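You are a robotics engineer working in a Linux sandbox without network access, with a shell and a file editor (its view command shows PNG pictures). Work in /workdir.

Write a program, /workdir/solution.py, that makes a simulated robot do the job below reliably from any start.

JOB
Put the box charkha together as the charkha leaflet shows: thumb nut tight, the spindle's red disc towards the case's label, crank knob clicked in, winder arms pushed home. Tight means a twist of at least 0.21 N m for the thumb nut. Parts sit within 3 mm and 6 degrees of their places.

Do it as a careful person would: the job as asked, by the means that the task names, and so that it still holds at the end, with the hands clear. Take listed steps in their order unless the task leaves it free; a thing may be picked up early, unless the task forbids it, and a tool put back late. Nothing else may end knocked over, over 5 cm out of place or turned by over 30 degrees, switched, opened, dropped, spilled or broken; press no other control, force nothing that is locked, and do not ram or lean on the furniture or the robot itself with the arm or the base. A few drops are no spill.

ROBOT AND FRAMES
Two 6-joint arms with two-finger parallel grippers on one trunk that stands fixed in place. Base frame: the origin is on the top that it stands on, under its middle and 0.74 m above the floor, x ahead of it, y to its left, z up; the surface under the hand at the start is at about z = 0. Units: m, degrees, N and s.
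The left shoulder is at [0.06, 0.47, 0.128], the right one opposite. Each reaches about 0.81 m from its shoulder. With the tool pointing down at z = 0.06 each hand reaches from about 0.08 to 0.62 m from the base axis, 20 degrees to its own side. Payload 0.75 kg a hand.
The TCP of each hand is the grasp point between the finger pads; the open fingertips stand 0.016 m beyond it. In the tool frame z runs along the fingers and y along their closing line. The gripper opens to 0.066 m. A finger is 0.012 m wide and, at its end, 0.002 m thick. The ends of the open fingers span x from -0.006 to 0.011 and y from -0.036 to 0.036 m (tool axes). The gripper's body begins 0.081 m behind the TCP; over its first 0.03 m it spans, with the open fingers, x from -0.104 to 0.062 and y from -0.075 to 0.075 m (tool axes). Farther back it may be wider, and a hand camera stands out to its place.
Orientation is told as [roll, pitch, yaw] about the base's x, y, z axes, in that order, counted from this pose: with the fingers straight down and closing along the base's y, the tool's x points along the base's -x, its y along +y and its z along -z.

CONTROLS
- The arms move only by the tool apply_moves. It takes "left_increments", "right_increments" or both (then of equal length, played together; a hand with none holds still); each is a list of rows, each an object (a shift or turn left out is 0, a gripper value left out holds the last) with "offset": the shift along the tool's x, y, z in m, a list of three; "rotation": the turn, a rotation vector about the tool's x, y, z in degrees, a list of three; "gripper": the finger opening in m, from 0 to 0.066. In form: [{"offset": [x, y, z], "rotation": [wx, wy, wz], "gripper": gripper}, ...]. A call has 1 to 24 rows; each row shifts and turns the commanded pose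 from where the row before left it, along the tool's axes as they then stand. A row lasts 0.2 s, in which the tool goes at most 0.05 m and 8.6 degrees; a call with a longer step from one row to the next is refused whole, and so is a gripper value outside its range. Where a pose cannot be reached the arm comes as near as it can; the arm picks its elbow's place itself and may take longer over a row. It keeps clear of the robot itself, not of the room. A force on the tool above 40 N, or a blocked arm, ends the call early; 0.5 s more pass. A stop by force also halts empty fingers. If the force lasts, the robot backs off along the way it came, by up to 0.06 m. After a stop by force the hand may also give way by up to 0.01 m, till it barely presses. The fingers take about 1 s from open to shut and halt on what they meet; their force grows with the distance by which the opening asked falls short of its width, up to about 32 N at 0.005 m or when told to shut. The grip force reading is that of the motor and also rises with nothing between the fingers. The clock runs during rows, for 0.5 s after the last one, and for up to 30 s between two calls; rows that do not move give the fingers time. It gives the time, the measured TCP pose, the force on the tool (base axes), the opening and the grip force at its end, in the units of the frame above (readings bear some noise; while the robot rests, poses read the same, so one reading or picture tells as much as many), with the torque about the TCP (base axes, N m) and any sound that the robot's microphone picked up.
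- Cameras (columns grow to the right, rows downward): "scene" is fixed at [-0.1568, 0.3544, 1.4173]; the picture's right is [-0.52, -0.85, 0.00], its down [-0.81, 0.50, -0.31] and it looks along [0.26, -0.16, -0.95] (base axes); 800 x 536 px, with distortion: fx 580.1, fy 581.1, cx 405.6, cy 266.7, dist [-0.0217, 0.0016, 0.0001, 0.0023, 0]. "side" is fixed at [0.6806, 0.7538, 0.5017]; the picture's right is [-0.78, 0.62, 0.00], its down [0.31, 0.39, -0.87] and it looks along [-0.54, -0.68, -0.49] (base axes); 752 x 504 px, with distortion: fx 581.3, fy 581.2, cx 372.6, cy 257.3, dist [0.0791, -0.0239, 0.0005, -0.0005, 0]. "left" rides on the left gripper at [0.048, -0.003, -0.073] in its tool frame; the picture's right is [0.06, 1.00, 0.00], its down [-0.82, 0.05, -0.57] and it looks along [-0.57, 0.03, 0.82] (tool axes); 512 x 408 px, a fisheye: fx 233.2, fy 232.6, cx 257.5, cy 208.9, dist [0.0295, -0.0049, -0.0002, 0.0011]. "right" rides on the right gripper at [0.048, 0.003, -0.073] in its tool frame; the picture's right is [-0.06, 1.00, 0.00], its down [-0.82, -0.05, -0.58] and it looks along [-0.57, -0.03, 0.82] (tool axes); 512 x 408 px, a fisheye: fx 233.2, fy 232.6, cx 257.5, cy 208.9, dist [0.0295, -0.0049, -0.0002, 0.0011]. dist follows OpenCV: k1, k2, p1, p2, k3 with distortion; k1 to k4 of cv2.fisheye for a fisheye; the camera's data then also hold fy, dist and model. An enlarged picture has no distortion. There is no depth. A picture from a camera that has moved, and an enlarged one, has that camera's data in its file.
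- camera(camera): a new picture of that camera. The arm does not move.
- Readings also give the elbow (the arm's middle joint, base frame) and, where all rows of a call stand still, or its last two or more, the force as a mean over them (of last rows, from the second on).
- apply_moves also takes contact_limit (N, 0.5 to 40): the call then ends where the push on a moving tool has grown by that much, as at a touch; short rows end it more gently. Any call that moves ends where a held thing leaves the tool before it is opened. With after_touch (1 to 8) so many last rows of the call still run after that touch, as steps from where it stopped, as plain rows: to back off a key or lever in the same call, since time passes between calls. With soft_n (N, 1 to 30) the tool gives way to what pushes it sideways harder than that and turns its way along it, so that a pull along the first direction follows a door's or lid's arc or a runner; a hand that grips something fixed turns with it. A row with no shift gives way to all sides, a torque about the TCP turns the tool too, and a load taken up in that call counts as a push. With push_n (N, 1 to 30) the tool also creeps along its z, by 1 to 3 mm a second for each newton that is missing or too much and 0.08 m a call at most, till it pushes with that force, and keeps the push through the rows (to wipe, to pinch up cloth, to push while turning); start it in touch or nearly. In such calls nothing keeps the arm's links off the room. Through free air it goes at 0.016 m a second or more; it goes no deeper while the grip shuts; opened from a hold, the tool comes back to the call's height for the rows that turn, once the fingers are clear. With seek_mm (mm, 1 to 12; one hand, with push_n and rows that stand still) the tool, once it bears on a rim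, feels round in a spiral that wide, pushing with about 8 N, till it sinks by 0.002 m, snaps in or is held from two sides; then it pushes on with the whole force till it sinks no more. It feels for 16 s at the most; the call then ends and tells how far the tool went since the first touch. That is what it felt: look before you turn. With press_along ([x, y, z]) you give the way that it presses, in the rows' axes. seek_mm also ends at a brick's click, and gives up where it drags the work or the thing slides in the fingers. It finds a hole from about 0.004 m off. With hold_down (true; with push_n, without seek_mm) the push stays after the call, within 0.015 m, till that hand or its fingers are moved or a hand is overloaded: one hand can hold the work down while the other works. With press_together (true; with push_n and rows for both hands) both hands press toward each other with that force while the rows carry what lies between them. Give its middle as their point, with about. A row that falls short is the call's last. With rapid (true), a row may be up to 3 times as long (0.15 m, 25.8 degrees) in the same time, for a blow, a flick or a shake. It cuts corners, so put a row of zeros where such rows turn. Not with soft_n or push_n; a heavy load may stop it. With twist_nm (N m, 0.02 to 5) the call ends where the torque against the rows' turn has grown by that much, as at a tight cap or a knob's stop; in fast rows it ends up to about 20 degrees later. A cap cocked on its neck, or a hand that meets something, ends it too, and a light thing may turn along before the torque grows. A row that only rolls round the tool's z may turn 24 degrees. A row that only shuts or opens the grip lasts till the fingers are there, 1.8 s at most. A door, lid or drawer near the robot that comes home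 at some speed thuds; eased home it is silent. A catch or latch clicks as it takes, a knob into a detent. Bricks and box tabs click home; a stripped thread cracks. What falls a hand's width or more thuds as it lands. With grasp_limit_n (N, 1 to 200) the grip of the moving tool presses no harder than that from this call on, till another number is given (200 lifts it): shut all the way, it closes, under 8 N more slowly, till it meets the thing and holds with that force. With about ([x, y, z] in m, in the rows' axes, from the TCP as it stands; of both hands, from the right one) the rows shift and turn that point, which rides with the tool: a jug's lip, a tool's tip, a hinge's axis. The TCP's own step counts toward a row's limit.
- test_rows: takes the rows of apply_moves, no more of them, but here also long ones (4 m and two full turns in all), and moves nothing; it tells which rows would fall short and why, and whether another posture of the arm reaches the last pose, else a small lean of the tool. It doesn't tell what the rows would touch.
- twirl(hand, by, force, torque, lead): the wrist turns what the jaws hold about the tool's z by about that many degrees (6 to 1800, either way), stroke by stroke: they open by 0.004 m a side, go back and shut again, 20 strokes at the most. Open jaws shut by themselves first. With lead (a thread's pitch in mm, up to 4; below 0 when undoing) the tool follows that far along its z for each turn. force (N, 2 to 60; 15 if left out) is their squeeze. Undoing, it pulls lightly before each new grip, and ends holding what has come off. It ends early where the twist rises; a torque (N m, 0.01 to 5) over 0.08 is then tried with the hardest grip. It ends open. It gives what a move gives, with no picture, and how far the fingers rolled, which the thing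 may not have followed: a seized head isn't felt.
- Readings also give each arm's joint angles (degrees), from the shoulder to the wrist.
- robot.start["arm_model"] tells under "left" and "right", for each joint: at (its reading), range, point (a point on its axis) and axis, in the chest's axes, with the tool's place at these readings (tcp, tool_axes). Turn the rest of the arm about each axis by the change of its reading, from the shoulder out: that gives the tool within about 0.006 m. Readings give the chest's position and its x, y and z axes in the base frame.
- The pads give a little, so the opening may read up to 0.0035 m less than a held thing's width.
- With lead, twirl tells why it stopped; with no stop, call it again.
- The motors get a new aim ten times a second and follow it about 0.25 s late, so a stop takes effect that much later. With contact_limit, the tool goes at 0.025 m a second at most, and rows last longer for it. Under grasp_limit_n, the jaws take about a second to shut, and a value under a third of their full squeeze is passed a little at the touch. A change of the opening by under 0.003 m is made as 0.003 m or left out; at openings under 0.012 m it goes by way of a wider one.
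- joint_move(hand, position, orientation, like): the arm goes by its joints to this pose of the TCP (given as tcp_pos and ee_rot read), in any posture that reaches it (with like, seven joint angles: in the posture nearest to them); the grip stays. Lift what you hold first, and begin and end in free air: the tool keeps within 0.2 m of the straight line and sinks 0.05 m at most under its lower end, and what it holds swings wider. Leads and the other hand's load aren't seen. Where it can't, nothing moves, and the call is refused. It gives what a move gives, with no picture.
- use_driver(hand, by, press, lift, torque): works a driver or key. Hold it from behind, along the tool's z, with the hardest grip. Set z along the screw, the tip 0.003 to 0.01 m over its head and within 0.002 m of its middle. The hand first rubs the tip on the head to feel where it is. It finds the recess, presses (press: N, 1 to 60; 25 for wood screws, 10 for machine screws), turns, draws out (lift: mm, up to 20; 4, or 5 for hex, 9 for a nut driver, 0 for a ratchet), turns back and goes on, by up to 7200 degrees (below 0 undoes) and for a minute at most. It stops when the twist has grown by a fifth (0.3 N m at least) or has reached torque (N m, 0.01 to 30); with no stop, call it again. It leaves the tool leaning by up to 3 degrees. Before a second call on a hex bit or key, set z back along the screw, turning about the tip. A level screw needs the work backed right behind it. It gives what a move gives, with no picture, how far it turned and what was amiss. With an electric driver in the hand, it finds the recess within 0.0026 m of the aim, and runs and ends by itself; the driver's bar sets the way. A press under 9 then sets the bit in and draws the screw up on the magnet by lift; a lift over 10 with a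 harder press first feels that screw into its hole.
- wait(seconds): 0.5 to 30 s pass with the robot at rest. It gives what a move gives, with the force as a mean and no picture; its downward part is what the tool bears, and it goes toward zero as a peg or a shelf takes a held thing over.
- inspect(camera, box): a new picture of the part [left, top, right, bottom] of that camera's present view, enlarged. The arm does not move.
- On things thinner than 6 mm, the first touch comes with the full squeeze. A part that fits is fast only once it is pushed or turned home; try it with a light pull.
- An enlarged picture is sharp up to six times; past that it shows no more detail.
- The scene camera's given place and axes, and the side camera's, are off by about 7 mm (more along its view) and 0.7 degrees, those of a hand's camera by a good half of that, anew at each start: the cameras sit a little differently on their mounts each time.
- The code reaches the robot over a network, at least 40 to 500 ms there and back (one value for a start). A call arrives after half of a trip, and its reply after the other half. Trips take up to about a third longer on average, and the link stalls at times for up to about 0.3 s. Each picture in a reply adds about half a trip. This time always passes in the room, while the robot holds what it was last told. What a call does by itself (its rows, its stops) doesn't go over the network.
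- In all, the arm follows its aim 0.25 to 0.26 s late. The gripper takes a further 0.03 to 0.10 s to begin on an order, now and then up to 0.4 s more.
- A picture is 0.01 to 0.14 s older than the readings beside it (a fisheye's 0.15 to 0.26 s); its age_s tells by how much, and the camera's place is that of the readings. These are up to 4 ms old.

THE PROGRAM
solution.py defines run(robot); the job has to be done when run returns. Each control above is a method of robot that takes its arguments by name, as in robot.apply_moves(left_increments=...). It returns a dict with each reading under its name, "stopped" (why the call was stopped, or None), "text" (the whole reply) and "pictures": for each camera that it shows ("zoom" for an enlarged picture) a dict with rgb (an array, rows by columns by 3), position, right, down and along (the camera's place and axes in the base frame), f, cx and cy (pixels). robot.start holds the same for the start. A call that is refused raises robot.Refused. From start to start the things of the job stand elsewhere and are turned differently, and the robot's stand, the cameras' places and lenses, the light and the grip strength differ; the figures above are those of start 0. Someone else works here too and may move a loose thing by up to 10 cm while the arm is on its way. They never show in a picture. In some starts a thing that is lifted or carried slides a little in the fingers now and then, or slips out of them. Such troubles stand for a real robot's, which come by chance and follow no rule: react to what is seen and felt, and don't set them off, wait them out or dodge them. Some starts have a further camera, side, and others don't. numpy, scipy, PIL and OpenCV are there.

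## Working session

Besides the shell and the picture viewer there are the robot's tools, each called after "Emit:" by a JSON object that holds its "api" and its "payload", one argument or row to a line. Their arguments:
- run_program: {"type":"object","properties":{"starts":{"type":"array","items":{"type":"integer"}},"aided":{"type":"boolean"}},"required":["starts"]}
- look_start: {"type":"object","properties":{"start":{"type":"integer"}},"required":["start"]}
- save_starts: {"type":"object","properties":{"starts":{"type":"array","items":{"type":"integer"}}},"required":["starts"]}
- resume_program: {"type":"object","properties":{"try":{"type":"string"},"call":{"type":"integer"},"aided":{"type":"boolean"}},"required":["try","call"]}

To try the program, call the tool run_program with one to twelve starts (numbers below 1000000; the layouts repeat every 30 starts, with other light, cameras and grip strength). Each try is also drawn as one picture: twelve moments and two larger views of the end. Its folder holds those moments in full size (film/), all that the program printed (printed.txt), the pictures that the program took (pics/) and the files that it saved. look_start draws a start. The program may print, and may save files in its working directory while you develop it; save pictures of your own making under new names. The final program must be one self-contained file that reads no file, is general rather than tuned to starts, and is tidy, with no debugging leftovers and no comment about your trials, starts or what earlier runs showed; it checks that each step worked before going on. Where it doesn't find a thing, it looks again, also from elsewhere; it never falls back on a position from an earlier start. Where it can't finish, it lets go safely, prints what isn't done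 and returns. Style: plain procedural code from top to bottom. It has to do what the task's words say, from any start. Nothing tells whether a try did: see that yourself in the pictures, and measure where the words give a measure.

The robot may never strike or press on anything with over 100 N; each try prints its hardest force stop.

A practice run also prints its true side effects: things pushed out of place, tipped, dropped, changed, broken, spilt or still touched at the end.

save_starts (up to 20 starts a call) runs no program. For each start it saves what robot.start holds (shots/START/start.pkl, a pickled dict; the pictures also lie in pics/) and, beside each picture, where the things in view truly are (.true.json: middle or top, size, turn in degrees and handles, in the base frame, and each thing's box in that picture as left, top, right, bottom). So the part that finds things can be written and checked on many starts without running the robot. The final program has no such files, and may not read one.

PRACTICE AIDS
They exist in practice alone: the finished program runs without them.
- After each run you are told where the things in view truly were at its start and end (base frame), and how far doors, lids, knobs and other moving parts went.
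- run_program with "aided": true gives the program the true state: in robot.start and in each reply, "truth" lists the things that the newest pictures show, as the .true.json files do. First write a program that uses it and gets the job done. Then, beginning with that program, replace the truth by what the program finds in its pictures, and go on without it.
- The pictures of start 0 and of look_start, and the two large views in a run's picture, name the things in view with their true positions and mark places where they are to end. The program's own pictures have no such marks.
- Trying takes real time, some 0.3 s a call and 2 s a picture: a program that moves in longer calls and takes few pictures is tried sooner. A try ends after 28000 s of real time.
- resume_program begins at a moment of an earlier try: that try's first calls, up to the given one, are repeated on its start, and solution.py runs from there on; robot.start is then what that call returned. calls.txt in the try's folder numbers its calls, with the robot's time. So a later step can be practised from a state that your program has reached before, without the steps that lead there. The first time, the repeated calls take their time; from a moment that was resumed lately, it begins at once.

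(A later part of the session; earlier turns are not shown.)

View /workdir/dev/m0.png

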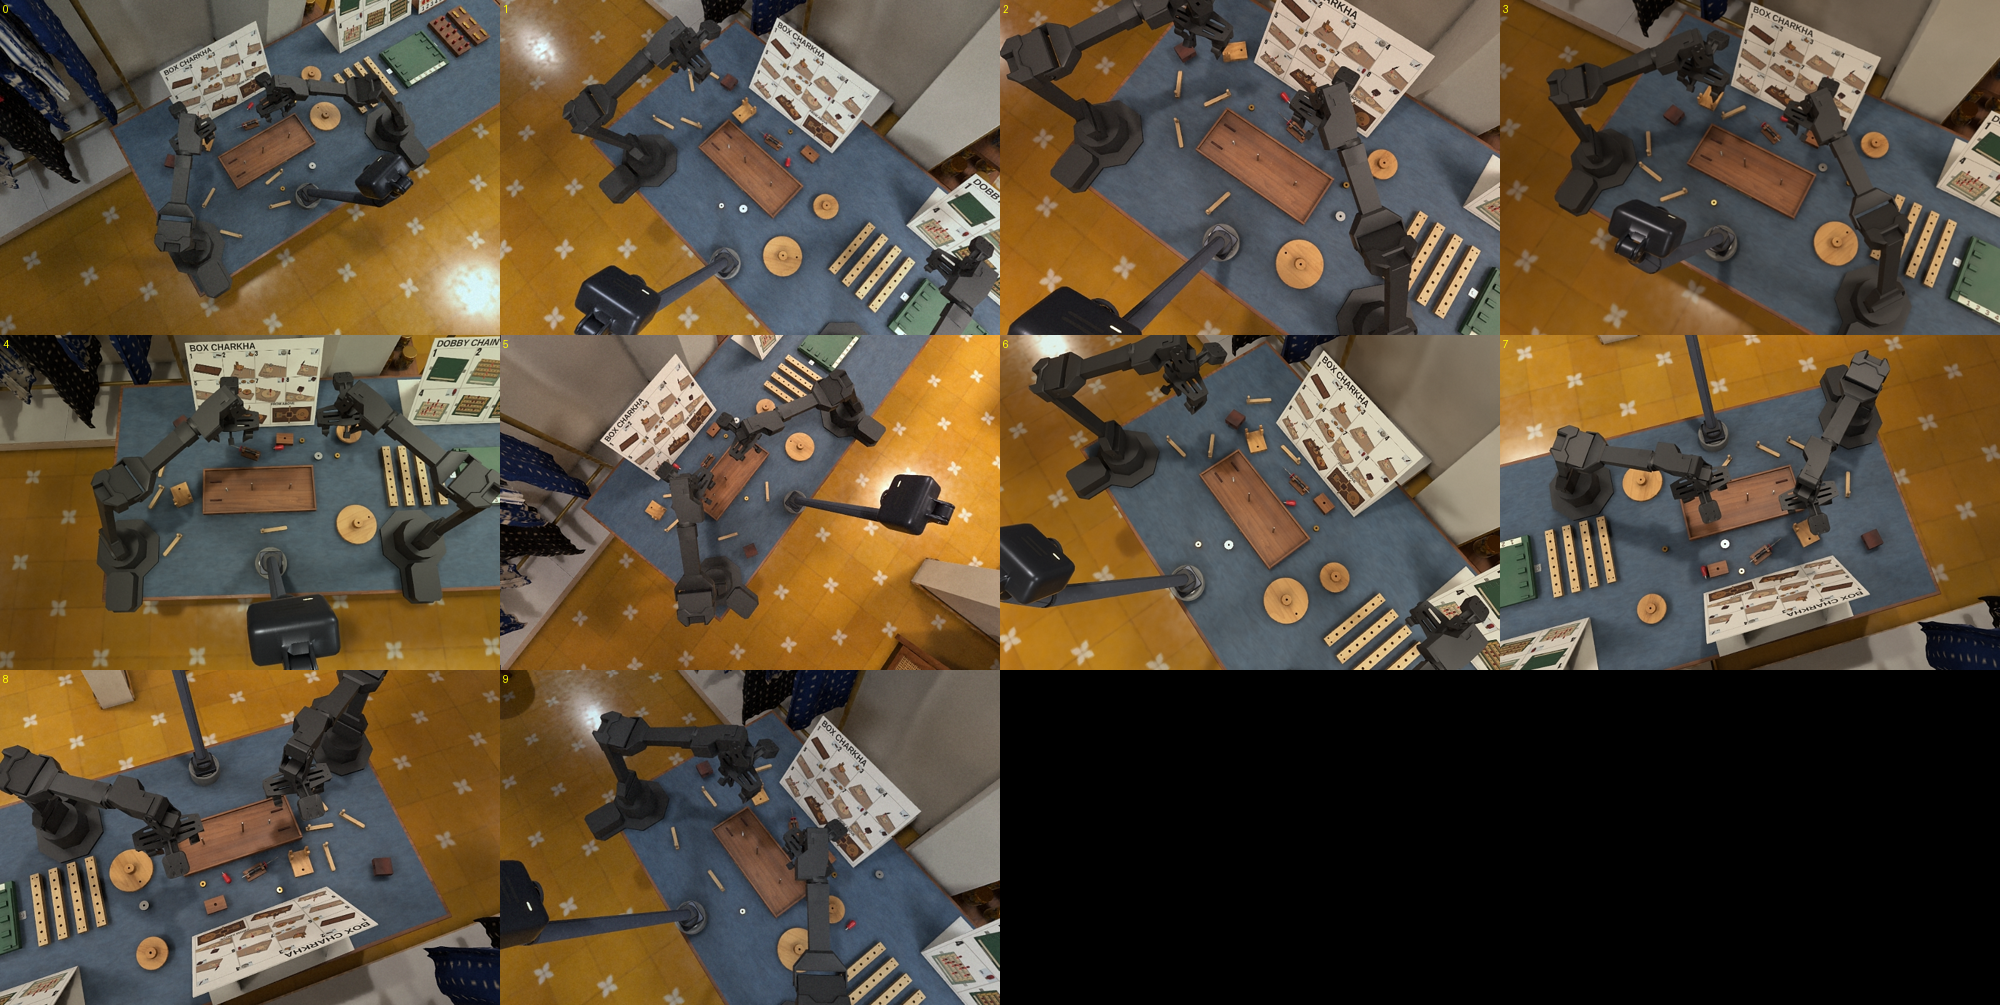

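View /workdir/dev/m1.png

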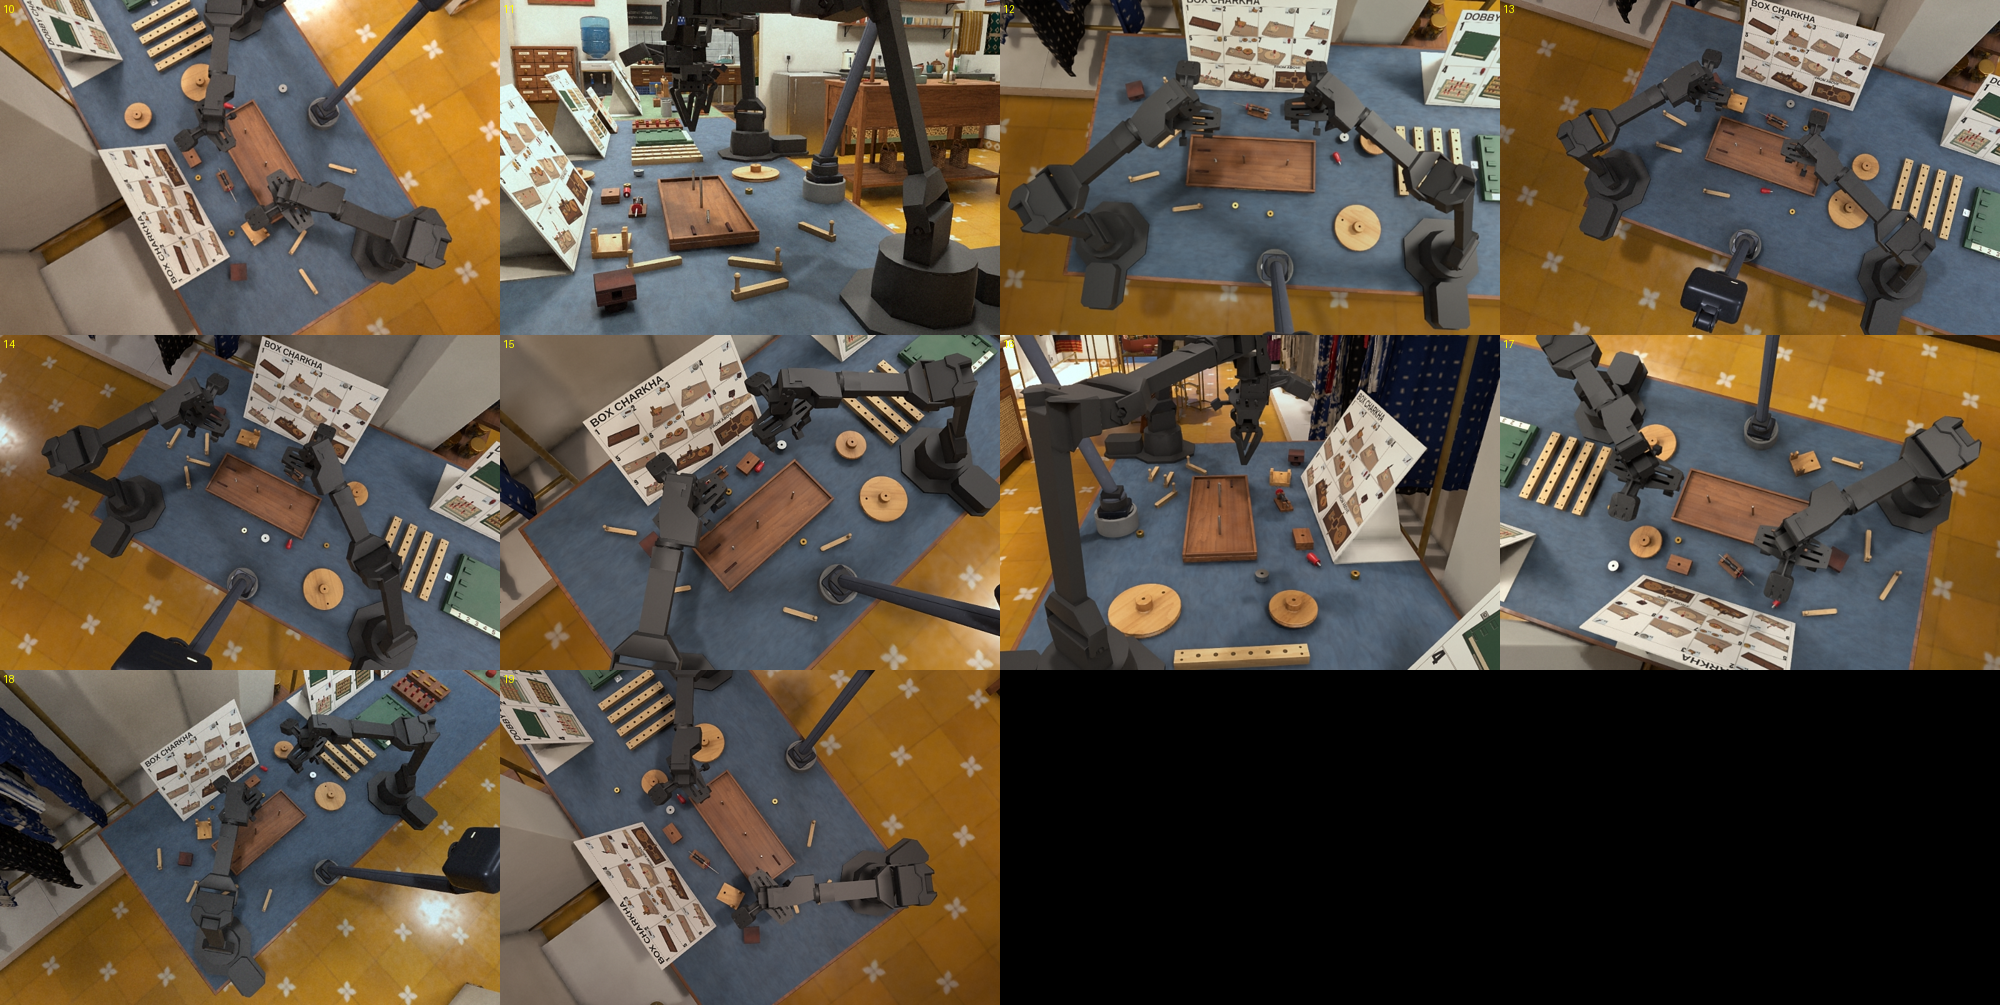

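View /workdir/dev/m2.png

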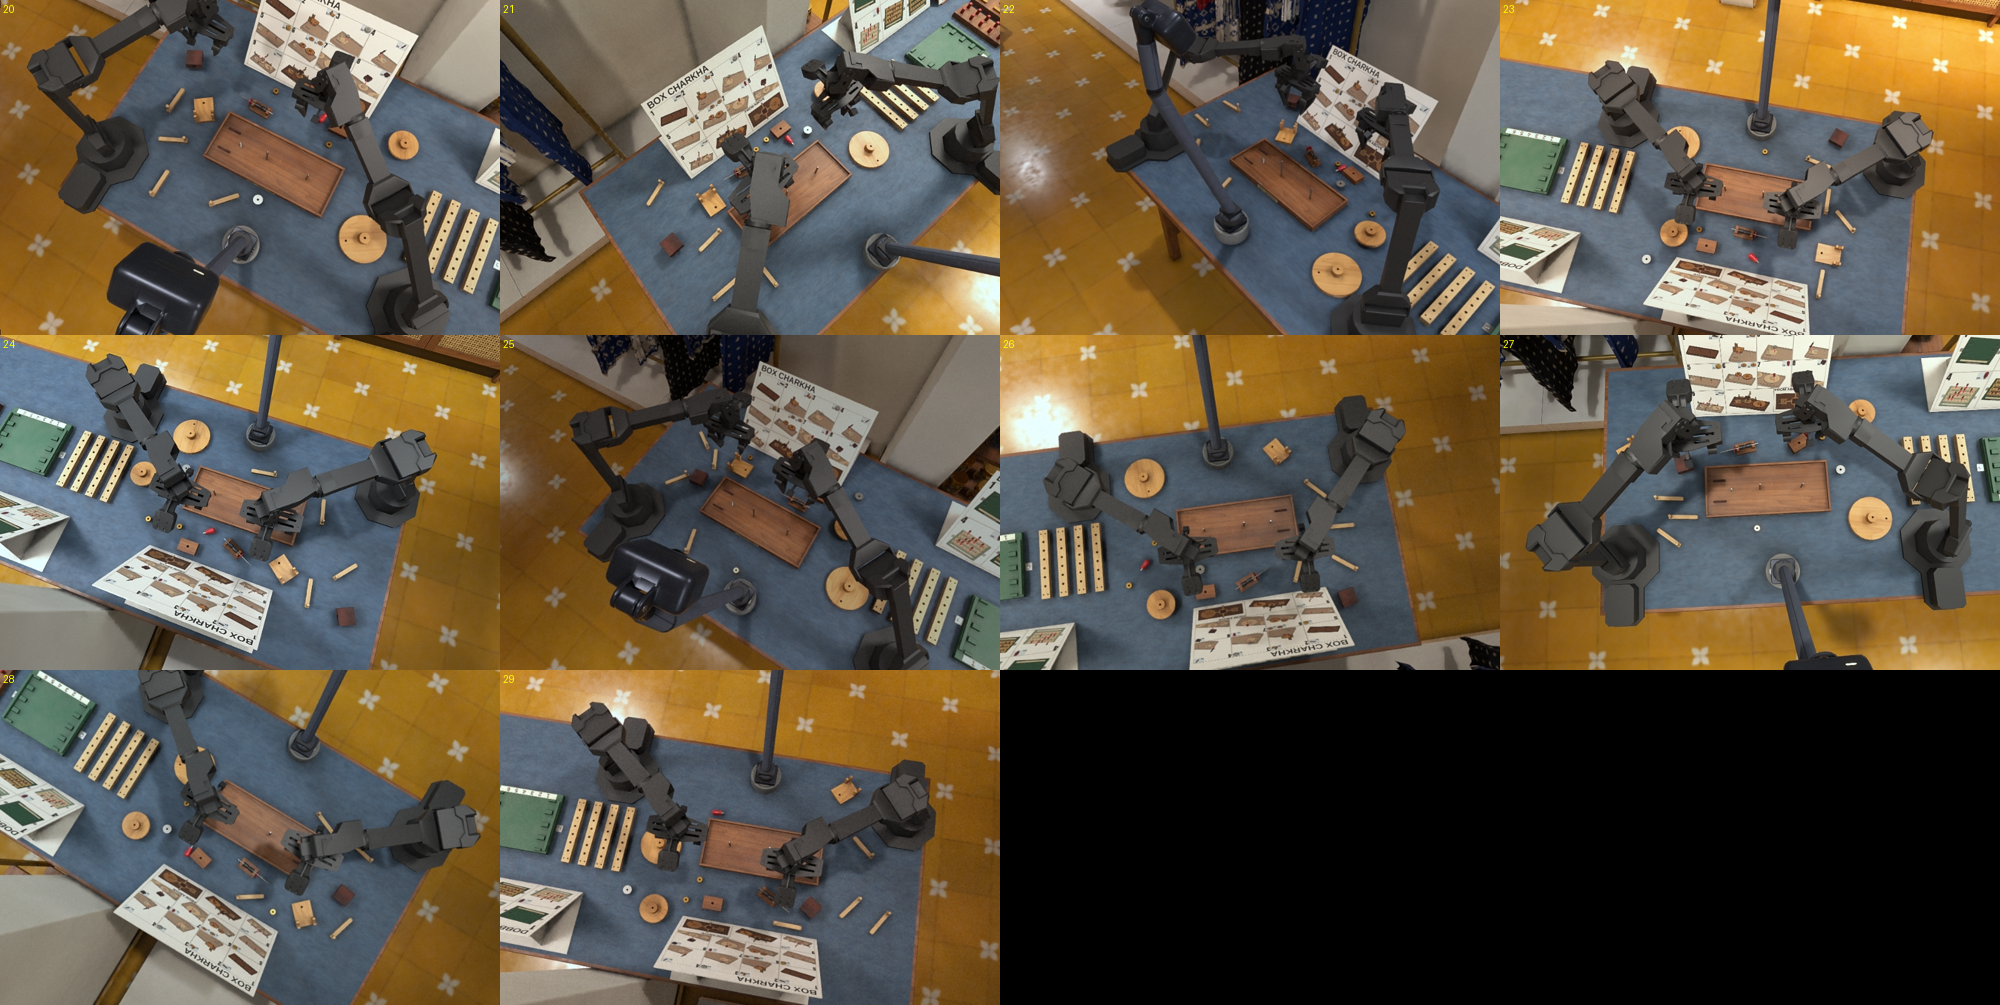

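```bash
cd /workdir; cat > solution.py <<'EOF'
import numpy as np, time, os, sys
from PIL import Image
from scipy.spatial.transform import Rotation as Rot
R0=np.diag([-1.,1,-1])
def run(robot):
    print(os.getcwd(), sys.version, os.cpu_count())
    print([a for a in dir(robot) if not a.startswith('_')])
    def show(tag,r,h='left'):
        print(tag,'t',r.get('time_s'),r.get(h+'_tcp_pos'),r.get(h+'_ee_rot'),'F',r.get(h+'_contact_force'),'T',r.get(h+'_ft_torque'),r.get(h+'_grip_width'),r.get(h+'_gripper_force'),r['stopped'],list(r['pictures']),'wall',round(time.time()-t0,2))
    t0=time.time()
    show('start',robot.start)
    r=robot.apply_moves(left_increments=[{'offset':[0,0,0]}]); show('zero',r)
    print(r['text']); print(r.keys())
    for i in range(2):
        r=robot.apply_moves(left_increments=[{'offset':[0,0,0]}]); show('zero',r)
    for d in ([0,0,.03],[0,0,-.03],[.03,0,0],[-.03,0,0],[0,.03,0],[0,-.03,0]):
        r=robot.apply_moves(left_increments=[{'offset':d}]); show(str(d),r)
        r=robot.wait(seconds=0.5); show('  wait',r)
    for ax in range(3):
        for sg in (1,-1):
            for i in range(6):
                d=[0,0,0]; d[ax]=sg*0.001
                r=robot.apply_moves(left_increments=[{'offset':d}]); show(str(d),r)
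    r=robot.camera(camera='left'); print(r['text'], r.keys(), time.time()-t0)
    r=robot.inspect(camera='left',box=[200,150,300,250]); print(r['text'], r.keys(), time.time()-t0)
    r=robot.test_rows(left_increments=[{'offset':[0,0,0.1]}]); print(r, time.time()-t0)
    r=robot.test_rows(left_increments=[{'offset':[-0.6,0,0.1]}]); print(r, time.time()-t0)
    r=robot.joint_move(hand='left',position=[0.3,0.25,0.15],orientation=[0,0,0]); show('jm',r); print(r['text'])
    r=robot.apply_moves(left_increments=[{'offset':[0,0,0]}]); show('zero',r)
    r=robot.apply_moves(left_increments=[{'gripper':0.0}]); show('shut',r)
    r=robot.camera(camera='left')
    r=robot.apply_moves(left_increments=[{'gripper':0.02}]); show('20',r)
    r=robot.camera(camera='left')
EOF
```

```text
(no output)
```

Emit:
{"api": "run_program", "payload": {
  "starts": [0]
}}

```text
start 0: the program ran to its end; ended at 50 s after 61 calls; force stops 0; side effects: none; picture: runs/004_start0/film.png
truly, at the start (base frame, m): brass bush middle [0.081, 0.063, 0.006], turned -117.0 degrees; brass bush middle [0.381, -0.194, 0.006], turned 129.0 degrees; large wheel middle [0.254, -0.268, 0.016], turned 6.0 degrees; small wheel middle [0.446, -0.325, 0.02], turned 142.0 degrees; spindle holder middle [0.421, 0.226, 0.023], turned 133.0 degrees; spindle middle [0.391, 0.043, 0.021], turned 169.0 degrees; winder hub middle [0.407, 0.388, 0.021], turned 135.0 degrees; winder arm middle [0.139, 0.067, 0.02], turned -82.0 degrees; winder arm middle [0.204, 0.334, 0.02], turned 121.0 degrees; winder arm middle [0.035, 0.332, 0.02], turned -136.0 degrees; winder arm middle [0.033, 0.109, 0.02], turned 73.0 degrees; crank knob middle [0.462, -0.016, 0.009], turned 44.0 degrees; thumb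 nut middle [0.097, -0.091, 0.009], turned -148.0 degrees; charkha case middle [0.25, 0.03, 0.043], turned -90.0 degrees; spindle rest middle [0.388, 0.023, 0.013], turned -101.0 degrees; knob block middle [0.44, -0.095, 0.01], turned -90.0 degrees
truly, at the end (base frame, m): brass bush middle [0.081, 0.063, 0.006], turned -117.0 degrees; brass bush middle [0.381, -0.194, 0.006], turned 129.0 degrees; large wheel middle [0.254, -0.268, 0.016], turned 6.0 degrees; small wheel middle [0.446, -0.325, 0.02], turned 142.0 degrees; spindle holder middle [0.421, 0.226, 0.023], turned 133.0 degrees; spindle middle [0.391, 0.043, 0.021], turned 169.0 degrees; winder hub middle [0.407, 0.388, 0.021], turned 135.0 degrees; winder arm middle [0.139, 0.067, 0.02], turned -82.0 degrees; winder arm middle [0.204, 0.334, 0.02], turned 121.0 degrees; winder arm middle [0.035, 0.332, 0.02], turned -136.0 degrees; winder arm middle [0.033, 0.109, 0.02], turned 73.0 degrees; crank knob middle [0.462, -0.016, 0.009], turned 44.0 degrees; thumb nut middle [0.097, -0.091, 0.009], turned -148.0 degrees; charkha case middle [0.25, 0.03, 0.043], turned -90.0 degrees; spindle rest middle [0.388, 0.023, 0.013], turned -101.0 degrees; knob block middle [0.44, -0.095, 0.01], turned -90.0 degrees
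.3] T [0.02, -0.06, -0.02] 0.066 0.0 None [] wall 44.58
[0, 0, -0.001] t 41.1 [0.3078, 0.2854, 0.28] [0.7, 0.7, -0.1] F [-0.6, 0.8, -0.5] T [-0.04, -0.05, -0.01] 0.066 0.0 None [] wall 45.23
[0, 0, -0.001] t 42.0 [0.3073, 0.2858, 0.28] [0.8, 0.8, -0.1] F [-1.5, 0.8, -1.1] T [-0.03, -0.01, 0.0] 0.066 0.1 None [] wall 46.04
[0, 0, -0.001] t 42.8 [0.3069, 0.2859, 0.2804] [0.9, 0.9, -0.1] F [-2.2, 1.0, -1.6] T [-0.04, -0.03, -0.02] 0.066 0.0 None [] wall 46.88
[0, 0, -0.001] t 43.6 [0.3063, 0.2864, 0.281] [0.9, 1.0, -0.1] F [-1.4, 0.9, -1.4] T [-0.04, -0.03, -0.02] 0.066 0.1 None [] wall 47.69
taken dict_keys(['stopped', 'text', 'taken', 'pictures']) 49.350773334503174
4.93 times; it has an f, cx and cy of its own dict_keys(['stopped', 'text', '4.93 times; it has an f, cx and cy of its own', 'pictures']) 51.2680823802948
{'stopped': None, 'text': 'every row is in reach', 'every row is in reach': '', 'pictures': {}} 51.516297817230225
{'stopped': None, 'text': 'left hand would fall short: row 1 (row 1: the arm is stretched; short by 0.37 m and 0.0 degrees; no clear posture reaches the last pose from here)', 'left hand would fall short': 'row 1 (row 1: the arm is stretched; short by 0.37 m and 0.0 degrees; no clear posture reaches the last pose from here)', 'pictures': {}} 51.86403155326843
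jm t 45.5 [0.301, 0.2516, 0.1486] [0.5, 0.3, -0.2] F [-0.3, 0.2, 1.9] T [-0.01, 0.0, -0.02] 0.066 0.1 None [] wall 53.28
time_s: 45.5
left_tcp_pos: [0.301, 0.2516, 0.1486]
left_ee_rot: [0.5, 0.3, -0.2]
left_contact_force: [-0.3, 0.2, 1.9]
left_ft_torque: [-0.01, 0.0, -0.02]
left_grip_width: 0.066
left_gripper_force: 0.1
left_joint angles: [42.3, -3.9, 0.0, 110.0, -0.2, 74.5, 42.1]
left_elbow: [0.0888, 0.444, 0.4308]
right_tcp_pos: [0.2869, -0.0154, 0.2131]
right_ee_rot: [-1.0, 0.4, 0.6]
right_contact_force: [-0.2, -0.4, -0.1]
right_ft_torque: [-0.01, -0.02, 0.01]
right_grip_width: 0.066
right_gripper_force: 0.0
right_joint angles: [63.5, 35.1, 0.0, 40.7, -0.1, 105.3, 62.9]
right_elbow: [0.1589, -0.272, 0.339]
chest position: [-0.0001, 0.0001, 0.1279]
chest axes: [[1.0, 0.0, 0.0], [0.0, 1.0, 0.0], [0.0, 0.0, 1.0]]
zero t 46.3 [0.3008, 0.2517, 0.1479] [0.5, 0.3, -0.2] F [-0.3, 0.3, 1.4] T [0.04, -0.02, -0.04] 0.066 0.0 None [] wall 54.93
shut t 48.0 [0.3, 0.2519, 0.1468] [0.5, 0.5, -0.1] F [0.0, 0.7, -0.3] T [-0.02, -0.03, -0.04] 0.0 24.8 None [] wall 56.32
20 t 49.4 [0.2999, 0.252, 0.1466] [0.5, 0.5, -0.1] F [0.5, 0.9, 0.4] T [-0.04, 0.01, -0.05] 0.0201 0.1 None [] wall 59.16
```

```bash
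cd /workdir; d=$(ls -d runs/* | tail -1); cat $d/printed.txt; ls $d/pics | wc -l
```

```text
/workdir/runs/004_start0 3.13.15 (main, Aug  5 2026, 12:25:43) [GCC 15.3.0] 2
['Refused', 'start']
start t 0.0 [0.3075, 0.2843, 0.2827] [0.7, 0.8, -0.1] F [0.2, 0.0, -0.4] T [-0.02, 0.0, -0.01] 0.066 0.0 None ['scene', 'right', 'left', 'side'] wall 0.0
zero t 0.8 [0.3075, 0.2844, 0.2827] [0.7, 0.8, -0.1] F [1.0, -0.5, 0.7] T [-0.03, -0.01, -0.01] 0.066 0.0 None [] wall 0.77
time_s: 0.8
left_tcp_pos: [0.3075, 0.2844, 0.2827]
left_ee_rot: [0.7, 0.8, -0.1]
left_contact_force: [1.0, -0.5, 0.7]
left_mean force: [0.14, -0.2, 0.14]
left_ft_torque: [-0.03, -0.01, -0.01]
left_grip_width: 0.066
left_gripper_force: 0.0
left_joint angles: [36.9, -8.0, 0.0, 88.6, 0.0, 100.5, 36.7]
left_elbow: [0.074, 0.4601, 0.433]
right_tcp_pos: [0.287, -0.0158, 0.2122]
right_ee_rot: [-1.1, 0.5, 0.5]
right_contact_force: [-1.4, -1.6, -1.9]
right_mean force: [-0.67, -2.11, -1.19]
right_ft_torque: [0.04, 0.03, 0.0]
right_grip_width: 0.066
right_gripper_force: 0.0
right_joint angles: [63.5, 35.0, 0.0, 41.0, 0.0, 105.2, 62.9]
right_elbow: [0.1589, -0.272, 0.339]
left joints allow a turn about the tool's z of: [210.0, -130.0]
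chest position: [-0.0001, 0.0001, 0.1279]
chest axes: [[1.0, 0.0, 0.0], [0.0, 1.0, 0.0], [0.0, 0.0, 1.0]]
dict_keys(['stopped', 'text', 'time_s', 'left_tcp_pos', 'left_ee_rot', 'left_contact_force', 'left_mean force', 'left_ft_torque', 'left_grip_width', 'left_gripper_force', 'left_joint angles', 'left_elbow', 'right_tcp_pos', 'right_ee_rot', 'right_contact_force', 'right_mean force', 'right_ft_torque', 'right_grip_width', 'right_gripper_force', 'right_joint angles', 'right_elbow', "left joints allow a turn about the tool's z of", 'chest position', 'chest axes', 'pictures'])
zero t 1.6 [0.3075, 0.2844, 0.2827] [0.7, 0.8, -0.1] F [0.1, -0.1, 0.2] T [-0.03, -0.01, 0.0] 0.066 0.0 None [] wall 1.41
zero t 2.5 [0.3075, 0.2844, 0.2826] [0.7, 0.8, -0.1] F [-1.0, -0.6, 0.1] T [-0.01, 0.03, 0.02] 0.066 0.0 None [] wall 2.16
[0, 0, 0.03] t 3.3 [0.3095, 0.283, 0.2538] [0.9, 1.1, -0.1] F [1.8, -0.7, 1.3] T [-0.02, -0.02, -0.02] 0.066 0.0 None [] wall 2.96
  wait t 4.4 [0.3092, 0.283, 0.253] [0.8, 1.0, -0.1] F [1.6, -1.5, 0.8] T [-0.01, 0.01, -0.07] 0.066 0.1 None [] wall 3.76
[0, 0, -0.03] t 5.2 [0.3069, 0.2848, 0.28] [0.9, 1.1, -0.1] F [-0.7, 1.1, -1.4] T [-0.02, 0.01, 0.0] 0.066 0.1 None [] wall 4.6
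  wait t 6.3 [0.3067, 0.285, 0.2809] [0.9, 1.1, -0.1] F [-1.4, 1.6, -2.1] T [-0.02, -0.05, -0.04] 0.066 0.1 None [] wall 7.02
[0.03, 0, 0] t 7.1 [0.2793, 0.2829, 0.282] [0.9, 0.8, -0.2] F [1.7, -1.0, 0.9] T [0.02, 0.0, -0.05] 0.066 0.0 None [] wall 7.88
  wait t 8.2 [0.279, 0.2831, 0.2817] [0.9, 0.9, -0.1] F [2.0, -1.6, 2.2] T [0.01, 0.02, -0.05] 0.066 0.0 None [] wall 8.87
[-0.03, 0, 0] t 9.1 [0.3038, 0.2838, 0.2815] [0.8, 0.9, 0.0] F [-1.5, 0.6, -1.4] T [-0.01, 0.01, 0.02] 0.066 0.1 None [] wall 9.56
  wait t 10.2 [0.3043, 0.2834, 0.2818] [0.8, 0.9, -0.1] F [-1.7, 0.7, -2.5] T [0.01, -0.03, 0.07] 0.066 0.1 None [] wall 10.54
[0, 0.03, 0] t 11.0 [0.3084, 0.3099, 0.2815] [0.7, 1.0, 0.0] F [1.9, -1.7, 1.4] T [0.0, 0.04, 0.03] 0.066 0.1 None [] wall 11.43
  wait t 12.1 [0.3081, 0.3101, 0.281] [0.8, 1.0, 0.0] F [2.9, -1.8, 1.2] T [-0.01, 0.01, 0.02] 0.066 0.0 None [] wall 13.58
[0, -0.03, 0] t 12.9 [0.305, 0.2837, 0.2817] [0.9, 0.9, -0.3] F [-2.2, 0.5, -0.9] T [-0.01, -0.03, -0.06] 0.066 0.1 None [] wall 14.47
  wait t 14.1 [0.3055, 0.2833, 0.2819] [0.8, 0.9, -0.2] F [-1.6, 1.9, -1.8] T [-0.01, 0.0, -0.04] 0.066 0.2 None [] wall 15.45
[0.001, 0, 0] t 14.9 [0.3055, 0.2833, 0.282] [0.8, 0.8, -0.2] F [-0.4, 0.8, -1.3] T [-0.03, -0.02, 0.01] 0.066 0.0 None [] wall 16.3
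[0.001, 0, 0] t 15.7 [0.3055, 0.2832, 0.2821] [0.8, 0.8, -0.2] F [-0.4, -0.1, -0.3] T [0.02, -0.03, -0.04] 0.066 0.1 None [] wall 17.11
[0.001, 0, 0] t 16.5 [0.3055, 0.2832, 0.2821] [0.8, 0.8, -0.2] F [0.6, -1.5, 0.3] T [-0.01, 0.01, -0.01] 0.066 0.1 None [] wall 17.91
[0.001, 0, 0] t 17.3 [0.3054, 0.2832, 0.2821] [0.8, 0.8, -0.2] F [1.0, -0.5, 0.3] T [0.0, -0.03, -0.04] 0.066 0.1 None [] wall 19.69
[0.001, 0, 0] t 18.1 [0.3054, 0.2833, 0.282] [0.8, 0.8, -0.2] F [1.9, -1.6, 1.0] T [0.0, -0.03, -0.02] 0.066 0.0 None [] wall 20.5
[0.001, 0, 0] t 19.0 [0.305, 0.2835, 0.2818] [0.9, 0.9, -0.2] F [2.6, -1.8, 0.9] T [0.0, -0.01, -0.06] 0.066 0.1 None [] wall 21.37
[-0.001, 0, 0] t 19.8 [0.3049, 0.2835, 0.2817] [0.9, 0.9, -0.2] F [2.3, -0.9, 1.6] T [-0.03, -0.02, -0.01] 0.066 0.1 None [] wall 22.18
[-0.001, 0, 0] t 20.6 [0.3048, 0.2836, 0.2817] [0.9, 0.9, -0.2] F [1.3, -0.9, 0.3] T [0.0, -0.02, -0.03] 0.066 0.1 None [] wall 22.98
[-0.001, 0, 0] t 21.4 [0.3045, 0.2838, 0.2817] [0.9, 1.0, -0.2] F [-0.2, -0.1, -1.2] T [0.0, -0.05, 0.0] 0.066 0.1 None [] wall 23.77
[-0.001, 0, 0] t 22.2 [0.3045, 0.2838, 0.2818] [0.9, 1.0, -0.2] F [0.1, 1.8, -1.7] T [-0.03, 0.0, 0.03] 0.066 0.0 None [] wall 24.57
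[-0.001, 0, 0] t 23.1 [0.3046, 0.2839, 0.282] [0.9, 1.0, -0.2] F [-1.3, 1.0, -1.5] T [-0.01, -0.02, -0.01] 0.066 0.1 None [] wall 26.35
[-0.001, 0, 0] t 23.9 [0.3052, 0.2845, 0.2822] [0.9, 1.0, -0.2] F [-1.3, -0.4, -1.6] T [0.07, 0.01, 0.02] 0.066 0.0 None [] wall 26.98
[0, 0.001, 0] t 24.7 [0.3054, 0.2853, 0.2823] [0.9, 1.0, -0.2] F [-0.9, 1.7, -1.4] T [-0.04, -0.03, 0.02] 0.066 0.1 None [] wall 27.76
[0, 0.001, 0] t 25.5 [0.3059, 0.2858, 0.2824] [0.9, 1.0, -0.1] F [-1.4, 0.6, -0.7] T [0.03, 0.0, 0.04] 0.066 0.0 None [] wall 28.43
[0, 0.001, 0] t 26.4 [0.3062, 0.2864, 0.2825] [0.9, 1.0, -0.1] F [-0.1, 0.1, -0.4] T [0.01, 0.0, 0.01] 0.066 0.1 None [] wall 29.09
[0, 0.001, 0] t 27.2 [0.3065, 0.2869, 0.2826] [0.9, 1.0, -0.1] F [0.5, -0.4, 0.4] T [0.0, 0.0, 0.0] 0.066 0.1 None [] wall 29.99
[0, 0.001, 0] t 28.0 [0.307, 0.2872, 0.2826] [0.9, 1.0, -0.1] F [0.0, -0.3, 0.6] T [0.0, -0.02, -0.01] 0.066 0.0 None [] wall 30.9
[0, 0.001, 0] t 28.8 [0.3075, 0.2877, 0.2827] [0.9, 1.0, -0.1] F [0.9, 0.2, 1.0] T [0.0, 0.03, 0.02] 0.066 0.1 None [] wall 32.62
[0, -0.001, 0] t 29.6 [0.3077, 0.288, 0.2827] [0.9, 1.0, -0.1] F [0.2, -0.4, 0.4] T [0.0, 0.07, 0.0] 0.066 0.1 None [] wall 33.43
[0, -0.001, 0] t 30.5 [0.3077, 0.288, 0.2827] [0.9, 1.0, -0.1] F [0.0, -0.7, 0.4] T [0.01, 0.03, 0.02] 0.066 0.0 None [] wall 34.31
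[0, -0.001, 0] t 31.3 [0.3077, 0.288, 0.2827] [0.9, 0.9, -0.1] F [0.2, 0.1, 1.1] T [0.02, 0.04, -0.01] 0.066 0.2 None [] wall 35.1
[0, -0.001, 0] t 32.1 [0.3074, 0.2877, 0.2827] [0.9, 0.9, -0.1] F [-0.6, 0.7, 0.4] T [-0.03, -0.02, -0.05] 0.066 0.1 None [] wall 35.73
[0, -0.001, 0] t 32.9 [0.3077, 0.2872, 0.2827] [0.8, 0.8, -0.1] F [0.8, 0.6, -0.4] T [0.01, -0.02, -0.02] 0.066 0.0 None [] wall 36.34
[0, -0.001, 0] t 33.8 [0.3069, 0.2862, 0.2827] [0.8, 0.8, -0.1] F [-0.5, 0.9, -0.4] T [-0.01, 0.03, -0.02] 0.066 0.0 None [] wall 37.15
[0, 0, 0.001] t 34.6 [0.3075, 0.2859, 0.2825] [0.7, 0.7, -0.1] F [-0.5, -0.1, -0.3] T [-0.01, 0.02, 0.0] 0.066 0.1 None [] wall 38.66
[0, 0, 0.001] t 35.4 [0.308, 0.2855, 0.2824] [0.5, 0.5, -0.1] F [0.3, -0.3, 0.4] T [0.01, 0.03, -0.04] 0.066 0.1 None [] wall 39.38
[0, 0, 0.001] t 36.2 [0.3084, 0.2851, 0.282] [0.5, 0.4, -0.1] F [0.2, -0.7, 1.7] T [-0.03, 0.01, 0.0] 0.066 0.0 None [] wall 40.01
[0, 0, 0.001] t 37.0 [0.3084, 0.2851, 0.2819] [0.5, 0.4, -0.1] F [1.5, 0.2, 1.9] T [-0.01, 0.01, 0.0] 0.066 0.2 None [] wall 40.77
[0, 0, 0.001] t 37.9 [0.3086, 0.2849, 0.2816] [0.5, 0.4, -0.1] F [0.6, -0.6, 1.1] T [0.04, 0.0, -0.01] 0.066 0.1 None [] wall 41.37
[0, 0, 0.001] t 38.7 [0.3087, 0.2849, 0.2803] [0.5, 0.4, -0.1] F [0.3, -0.8, 1.8] T [0.02, 0.03, 0.01] 0.066 0.0 None [] wall 42.32
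[0, 0, -0.001] t 39.5 [0.3087, 0.2849, 0.2802] [0.5, 0.4, -0.1] F [0.9, 0.7, 1.1] T [0.05, 0.03, -0.05] 0.066 0.2 None [] wall 43.04
[0, 0, -0.001] t 40.3 [0.3083, 0.2851, 0.2801] [0.6, 0.5, -0.1] F [-0.3, 1.2, -0.3] T [0.02, -0.06, -0.02] 0.066 0.0 None [] wall 44.58
[0, 0, -0.001] t 41.1 [0.3078, 0.2854, 0.28] [0.7, 0.7, -0.1] F [-0.6, 0.8, -0.5] T [-0.04, -0.05, -0.01] 0.066 0.0 None [] wall 45.23
[0, 0, -0.001] t 42.0 [0.3073, 0.2858, 0.28] [0.8, 0.8, -0.1] F [-1.5, 0.8, -1.1] T [-0.03, -0.01, 0.0] 0.066 0.1 None [] wall 46.04
[0, 0, -0.001] t 42.8 [0.3069, 0.2859, 0.2804] [0.9, 0.9, -0.1] F [-2.2, 1.0, -1.6] T [-0.04, -0.03, -0.02] 0.066 0.0 None [] wall 46.88
[0, 0, -0.001] t 43.6 [0.3063, 0.2864, 0.281] [0.9, 1.0, -0.1] F [-1.4, 0.9, -1.4] T [-0.04, -0.03, -0.02] 0.066 0.1 None [] wall 47.69
taken dict_keys(['stopped', 'text', 'taken', 'pictures']) 49.350773334503174
4.93 times; it has an f, cx and cy of its own dict_keys(['stopped', 'text', '4.93 times; it has an f, cx and cy of its own', 'pictures']) 51.2680823802948
{'stopped': None, 'text': 'every row is in reach', 'every row is in reach': '', 'pictures': {}} 51.516297817230225
{'stopped': None, 'text': 'left hand would fall short: row 1 (row 1: the arm is stretched; short by 0.37 m and 0.0 degrees; no clear posture reaches the last pose from here)', 'left hand would fall short': 'row 1 (row 1: the arm is stretched; short by 0.37 m and 0.0 degrees; no clear posture reaches the last pose from here)', 'pictures': {}} 51.86403155326843
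jm t 45.5 [0.301, 0.2516, 0.1486] [0.5, 0.3, -0.2] F [-0.3, 0.2, 1.9] T [-0.01, 0.0, -0.02] 0.066 0.1 None [] wall 53.28
time_s: 45.5
left_tcp_pos: [0.301, 0.2516, 0.1486]
left_ee_rot: [0.5, 0.3, -0.2]
left_contact_force: [-0.3, 0.2, 1.9]
left_ft_torque: [-0.01, 0.0, -0.02]
left_grip_width: 0.066
left_gripper_force: 0.1
left_joint angles: [42.3, -3.9, 0.0, 110.0, -0.2, 74.5, 42.1]
left_elbow: [0.0888, 0.444, 0.4308]
right_tcp_pos: [0.2869, -0.0154, 0.2131]
right_ee_rot: [-1.0, 0.4, 0.6]
right_contact_force: [-0.2, -0.4, -0.1]
right_ft_torque: [-0.01, -0.02, 0.01]
right_grip_width: 0.066
right_gripper_force: 0.0
right_joint angles: [63.5, 35.1, 0.0, 40.7, -0.1, 105.3, 62.9]
right_elbow: [0.1589, -0.272, 0.339]
chest position: [-0.0001, 0.0001, 0.1279]
chest axes: [[1.0, 0.0, 0.0], [0.0, 1.0, 0.0], [0.0, 0.0, 1.0]]
zero t 46.3 [0.3008, 0.2517, 0.1479] [0.5, 0.3, -0.2] F [-0.3, 0.3, 1.4] T [0.04, -0.02, -0.04] 0.066 0.0 None [] wall 54.93
shut t 48.0 [0.3, 0.2519, 0.1468] [0.5, 0.5, -0.1] F [0.0, 0.7, -0.3] T [-0.02, -0.03, -0.04] 0.0 24.8 None [] wall 56.32
20 t 49.4 [0.2999, 0.252, 0.1466] [0.5, 0.5, -0.1] F [0.5, 0.9, 0.4] T [-0.04, 0.01, -0.05] 0.0201 0.1 None [] wall 59.16
16
```

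```bash
cd /workdir; cat > solution.py <<'EOF'
def run(robot):
    pass
EOF
```

```text
(no output)
```

Emit:
{"api": "run_program", "payload": {
  "starts": [1,6]
}}

```text
start 1: the program ran to its end; ended at 0 s after 0 calls; force stops 0; side effects: none; picture: runs/005_start1/film.png
truly, at the start (base frame, m): brass bush middle [0.509, 0.169, 0.006], turned 54.0 degrees; brass bush middle [0.128, 0.151, 0.006], turned 6.0 degrees; large wheel middle [0.152, -0.12, 0.016], turned -52.0 degrees; small wheel middle [0.379, -0.115, 0.02], turned -28.0 degrees; spindle holder middle [0.445, 0.352, 0.023], turned 175.0 degrees; spindle middle [0.43, 0.204, 0.021], turned -173.0 degrees; winder hub middle [0.49, 0.479, 0.021], turned -172.0 degrees; winder arm middle [0.271, 0.469, 0.02], turned -69.0 degrees; winder arm middle [0.475, 0.578, 0.02], turned 98.0 degrees; winder arm middle [0.197, 0.544, 0.02], turned 105.0 degrees; winder arm middle [0.396, 0.603, 0.02], turned 56.0 degrees; crank knob middle [0.414, 0.094, 0.009], turned 100.0 degrees; thumb nut middle [0.173, 0.087, 0.009], turned 128.0 degrees; dobby lag middle [0.335, -0.44, 0.009], turned 0.0 degrees; dobby lag middle [0.335, -0.384, 0.009], turned 0.0 degrees; dobby lag middle [0.335, -0.328, 0.009], turned 0.0 degrees
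truly, at the end (base frame, m): brass bush middle [0.509, 0.169, 0.006], turned 54.0 degrees; brass bush middle [0.128, 0.151, 0.006], turned 6.0 degrees; large wheel middle [0.152, -0.12, 0.016], turned -52.0 degrees; small wheel middle [0.379, -0.115, 0.02], turned -28.0 degrees; spindle holder middle [0.445, 0.352, 0.023], turned 175.0 degrees; spindle middle [0.43, 0.204, 0.021], turned -173.0 degrees; winder hub middle [0.49, 0.479, 0.021], turned -172.0 degrees; winder arm middle [0.271, 0.469, 0.02], turned -69.0 degrees; winder arm middle [0.475, 0.578, 0.02], turned 98.0 degrees; winder arm middle [0.197, 0.544, 0.02], turned 105.0 degrees; winder arm middle [0.396, 0.603, 0.02], turned 56.0 degrees; crank knob middle [0.414, 0.094, 0.009], turned 100.0 degrees; thumb nut middle [0.173, 0.087, 0.009], turned 128.0 degrees; dobby lag middle [0.335, -0.44, 0.009], turned 0.0 degrees; dobby lag middle [0.335, -0.384, 0.009], turned 0.0 degrees; dobby lag middle [0.335, -0.328, 0.009], turned 0.0 degrees

start 6: the program ran to its end; ended at 0 s after 0 calls; force stops 0; side effects: none; picture: runs/005_start6/film.png
truly, at the start (base frame, m): brass bush middle [0.091, 0.081, 0.006], turned -163.0 degrees; brass bush middle [0.419, -0.094, 0.006], turned -34.0 degrees; large wheel middle [0.207, -0.211, 0.016], turned -89.0 degrees; small wheel middle [0.364, -0.244, 0.02], turned -76.0 degrees; spindle holder middle [0.448, 0.264, 0.023], turned -111.0 degrees; spindle middle [0.466, 0.072, 0.021], turned -174.0 degrees; winder hub middle [0.433, 0.365, 0.021], turned 108.0 degrees; winder arm middle [0.553, 0.39, 0.02], turned 149.0 degrees; winder arm middle [0.316, 0.34, 0.02], turned -131.0 degrees; winder arm middle [0.215, 0.404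, 0.02], turned 98.0 degrees; winder arm middle [0.512, 0.156, 0.02], turned -85.0 degrees; crank knob middle [0.403, 0.022, 0.009], turned 70.0 degrees; thumb nut middle [0.166, 0.023, 0.009], turned 156.0 degrees; dobby lag middle [0.335, -0.484, 0.009], turned 0.0 degrees; dobby lag middle [0.335, -0.428, 0.009], turned 0.0 degrees; dobby lag middle [0.335, -0.54, 0.009], turned 0.0 degrees
truly, at the end (base frame, m): brass bush middle [0.091, 0.081, 0.006], turned -163.0 degrees; brass bush middle [0.419, -0.094, 0.006], turned -34.0 degrees; large wheel middle [0.207, -0.211, 0.016], turned -89.0 degrees; small wheel middle [0.364, -0.244, 0.02], turned -76.0 degrees; spindle holder middle [0.448, 0.264, 0.023], turned -111.0 degrees; spindle middle [0.466, 0.072, 0.021], turned -174.0 degrees; winder hub middle [0.433, 0.365, 0.021], turned 108.0 degrees; winder arm middle [0.553, 0.39, 0.02], turned 149.0 degrees; winder arm middle [0.316, 0.34, 0.02], turned -131.0 degrees; winder arm middle [0.215, 0.404, 0.02], turned 98.0 degrees; winder arm middle [0.512, 0.156, 0.02], turned -85.0 degrees; crank knob middle [0.403, 0.022, 0.009], turned 70.0 degrees; thumb nut middle [0.166, 0.023, 0.009], turned 156.0 degrees; dobby lag middle [0.335, -0.484, 0.009], turned 0.0 degrees; dobby lag middle [0.335, -0.428, 0.009], turned 0.0 degrees; dobby lag middle [0.335, -0.54, 0.009], turned 0.0 degrees
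```

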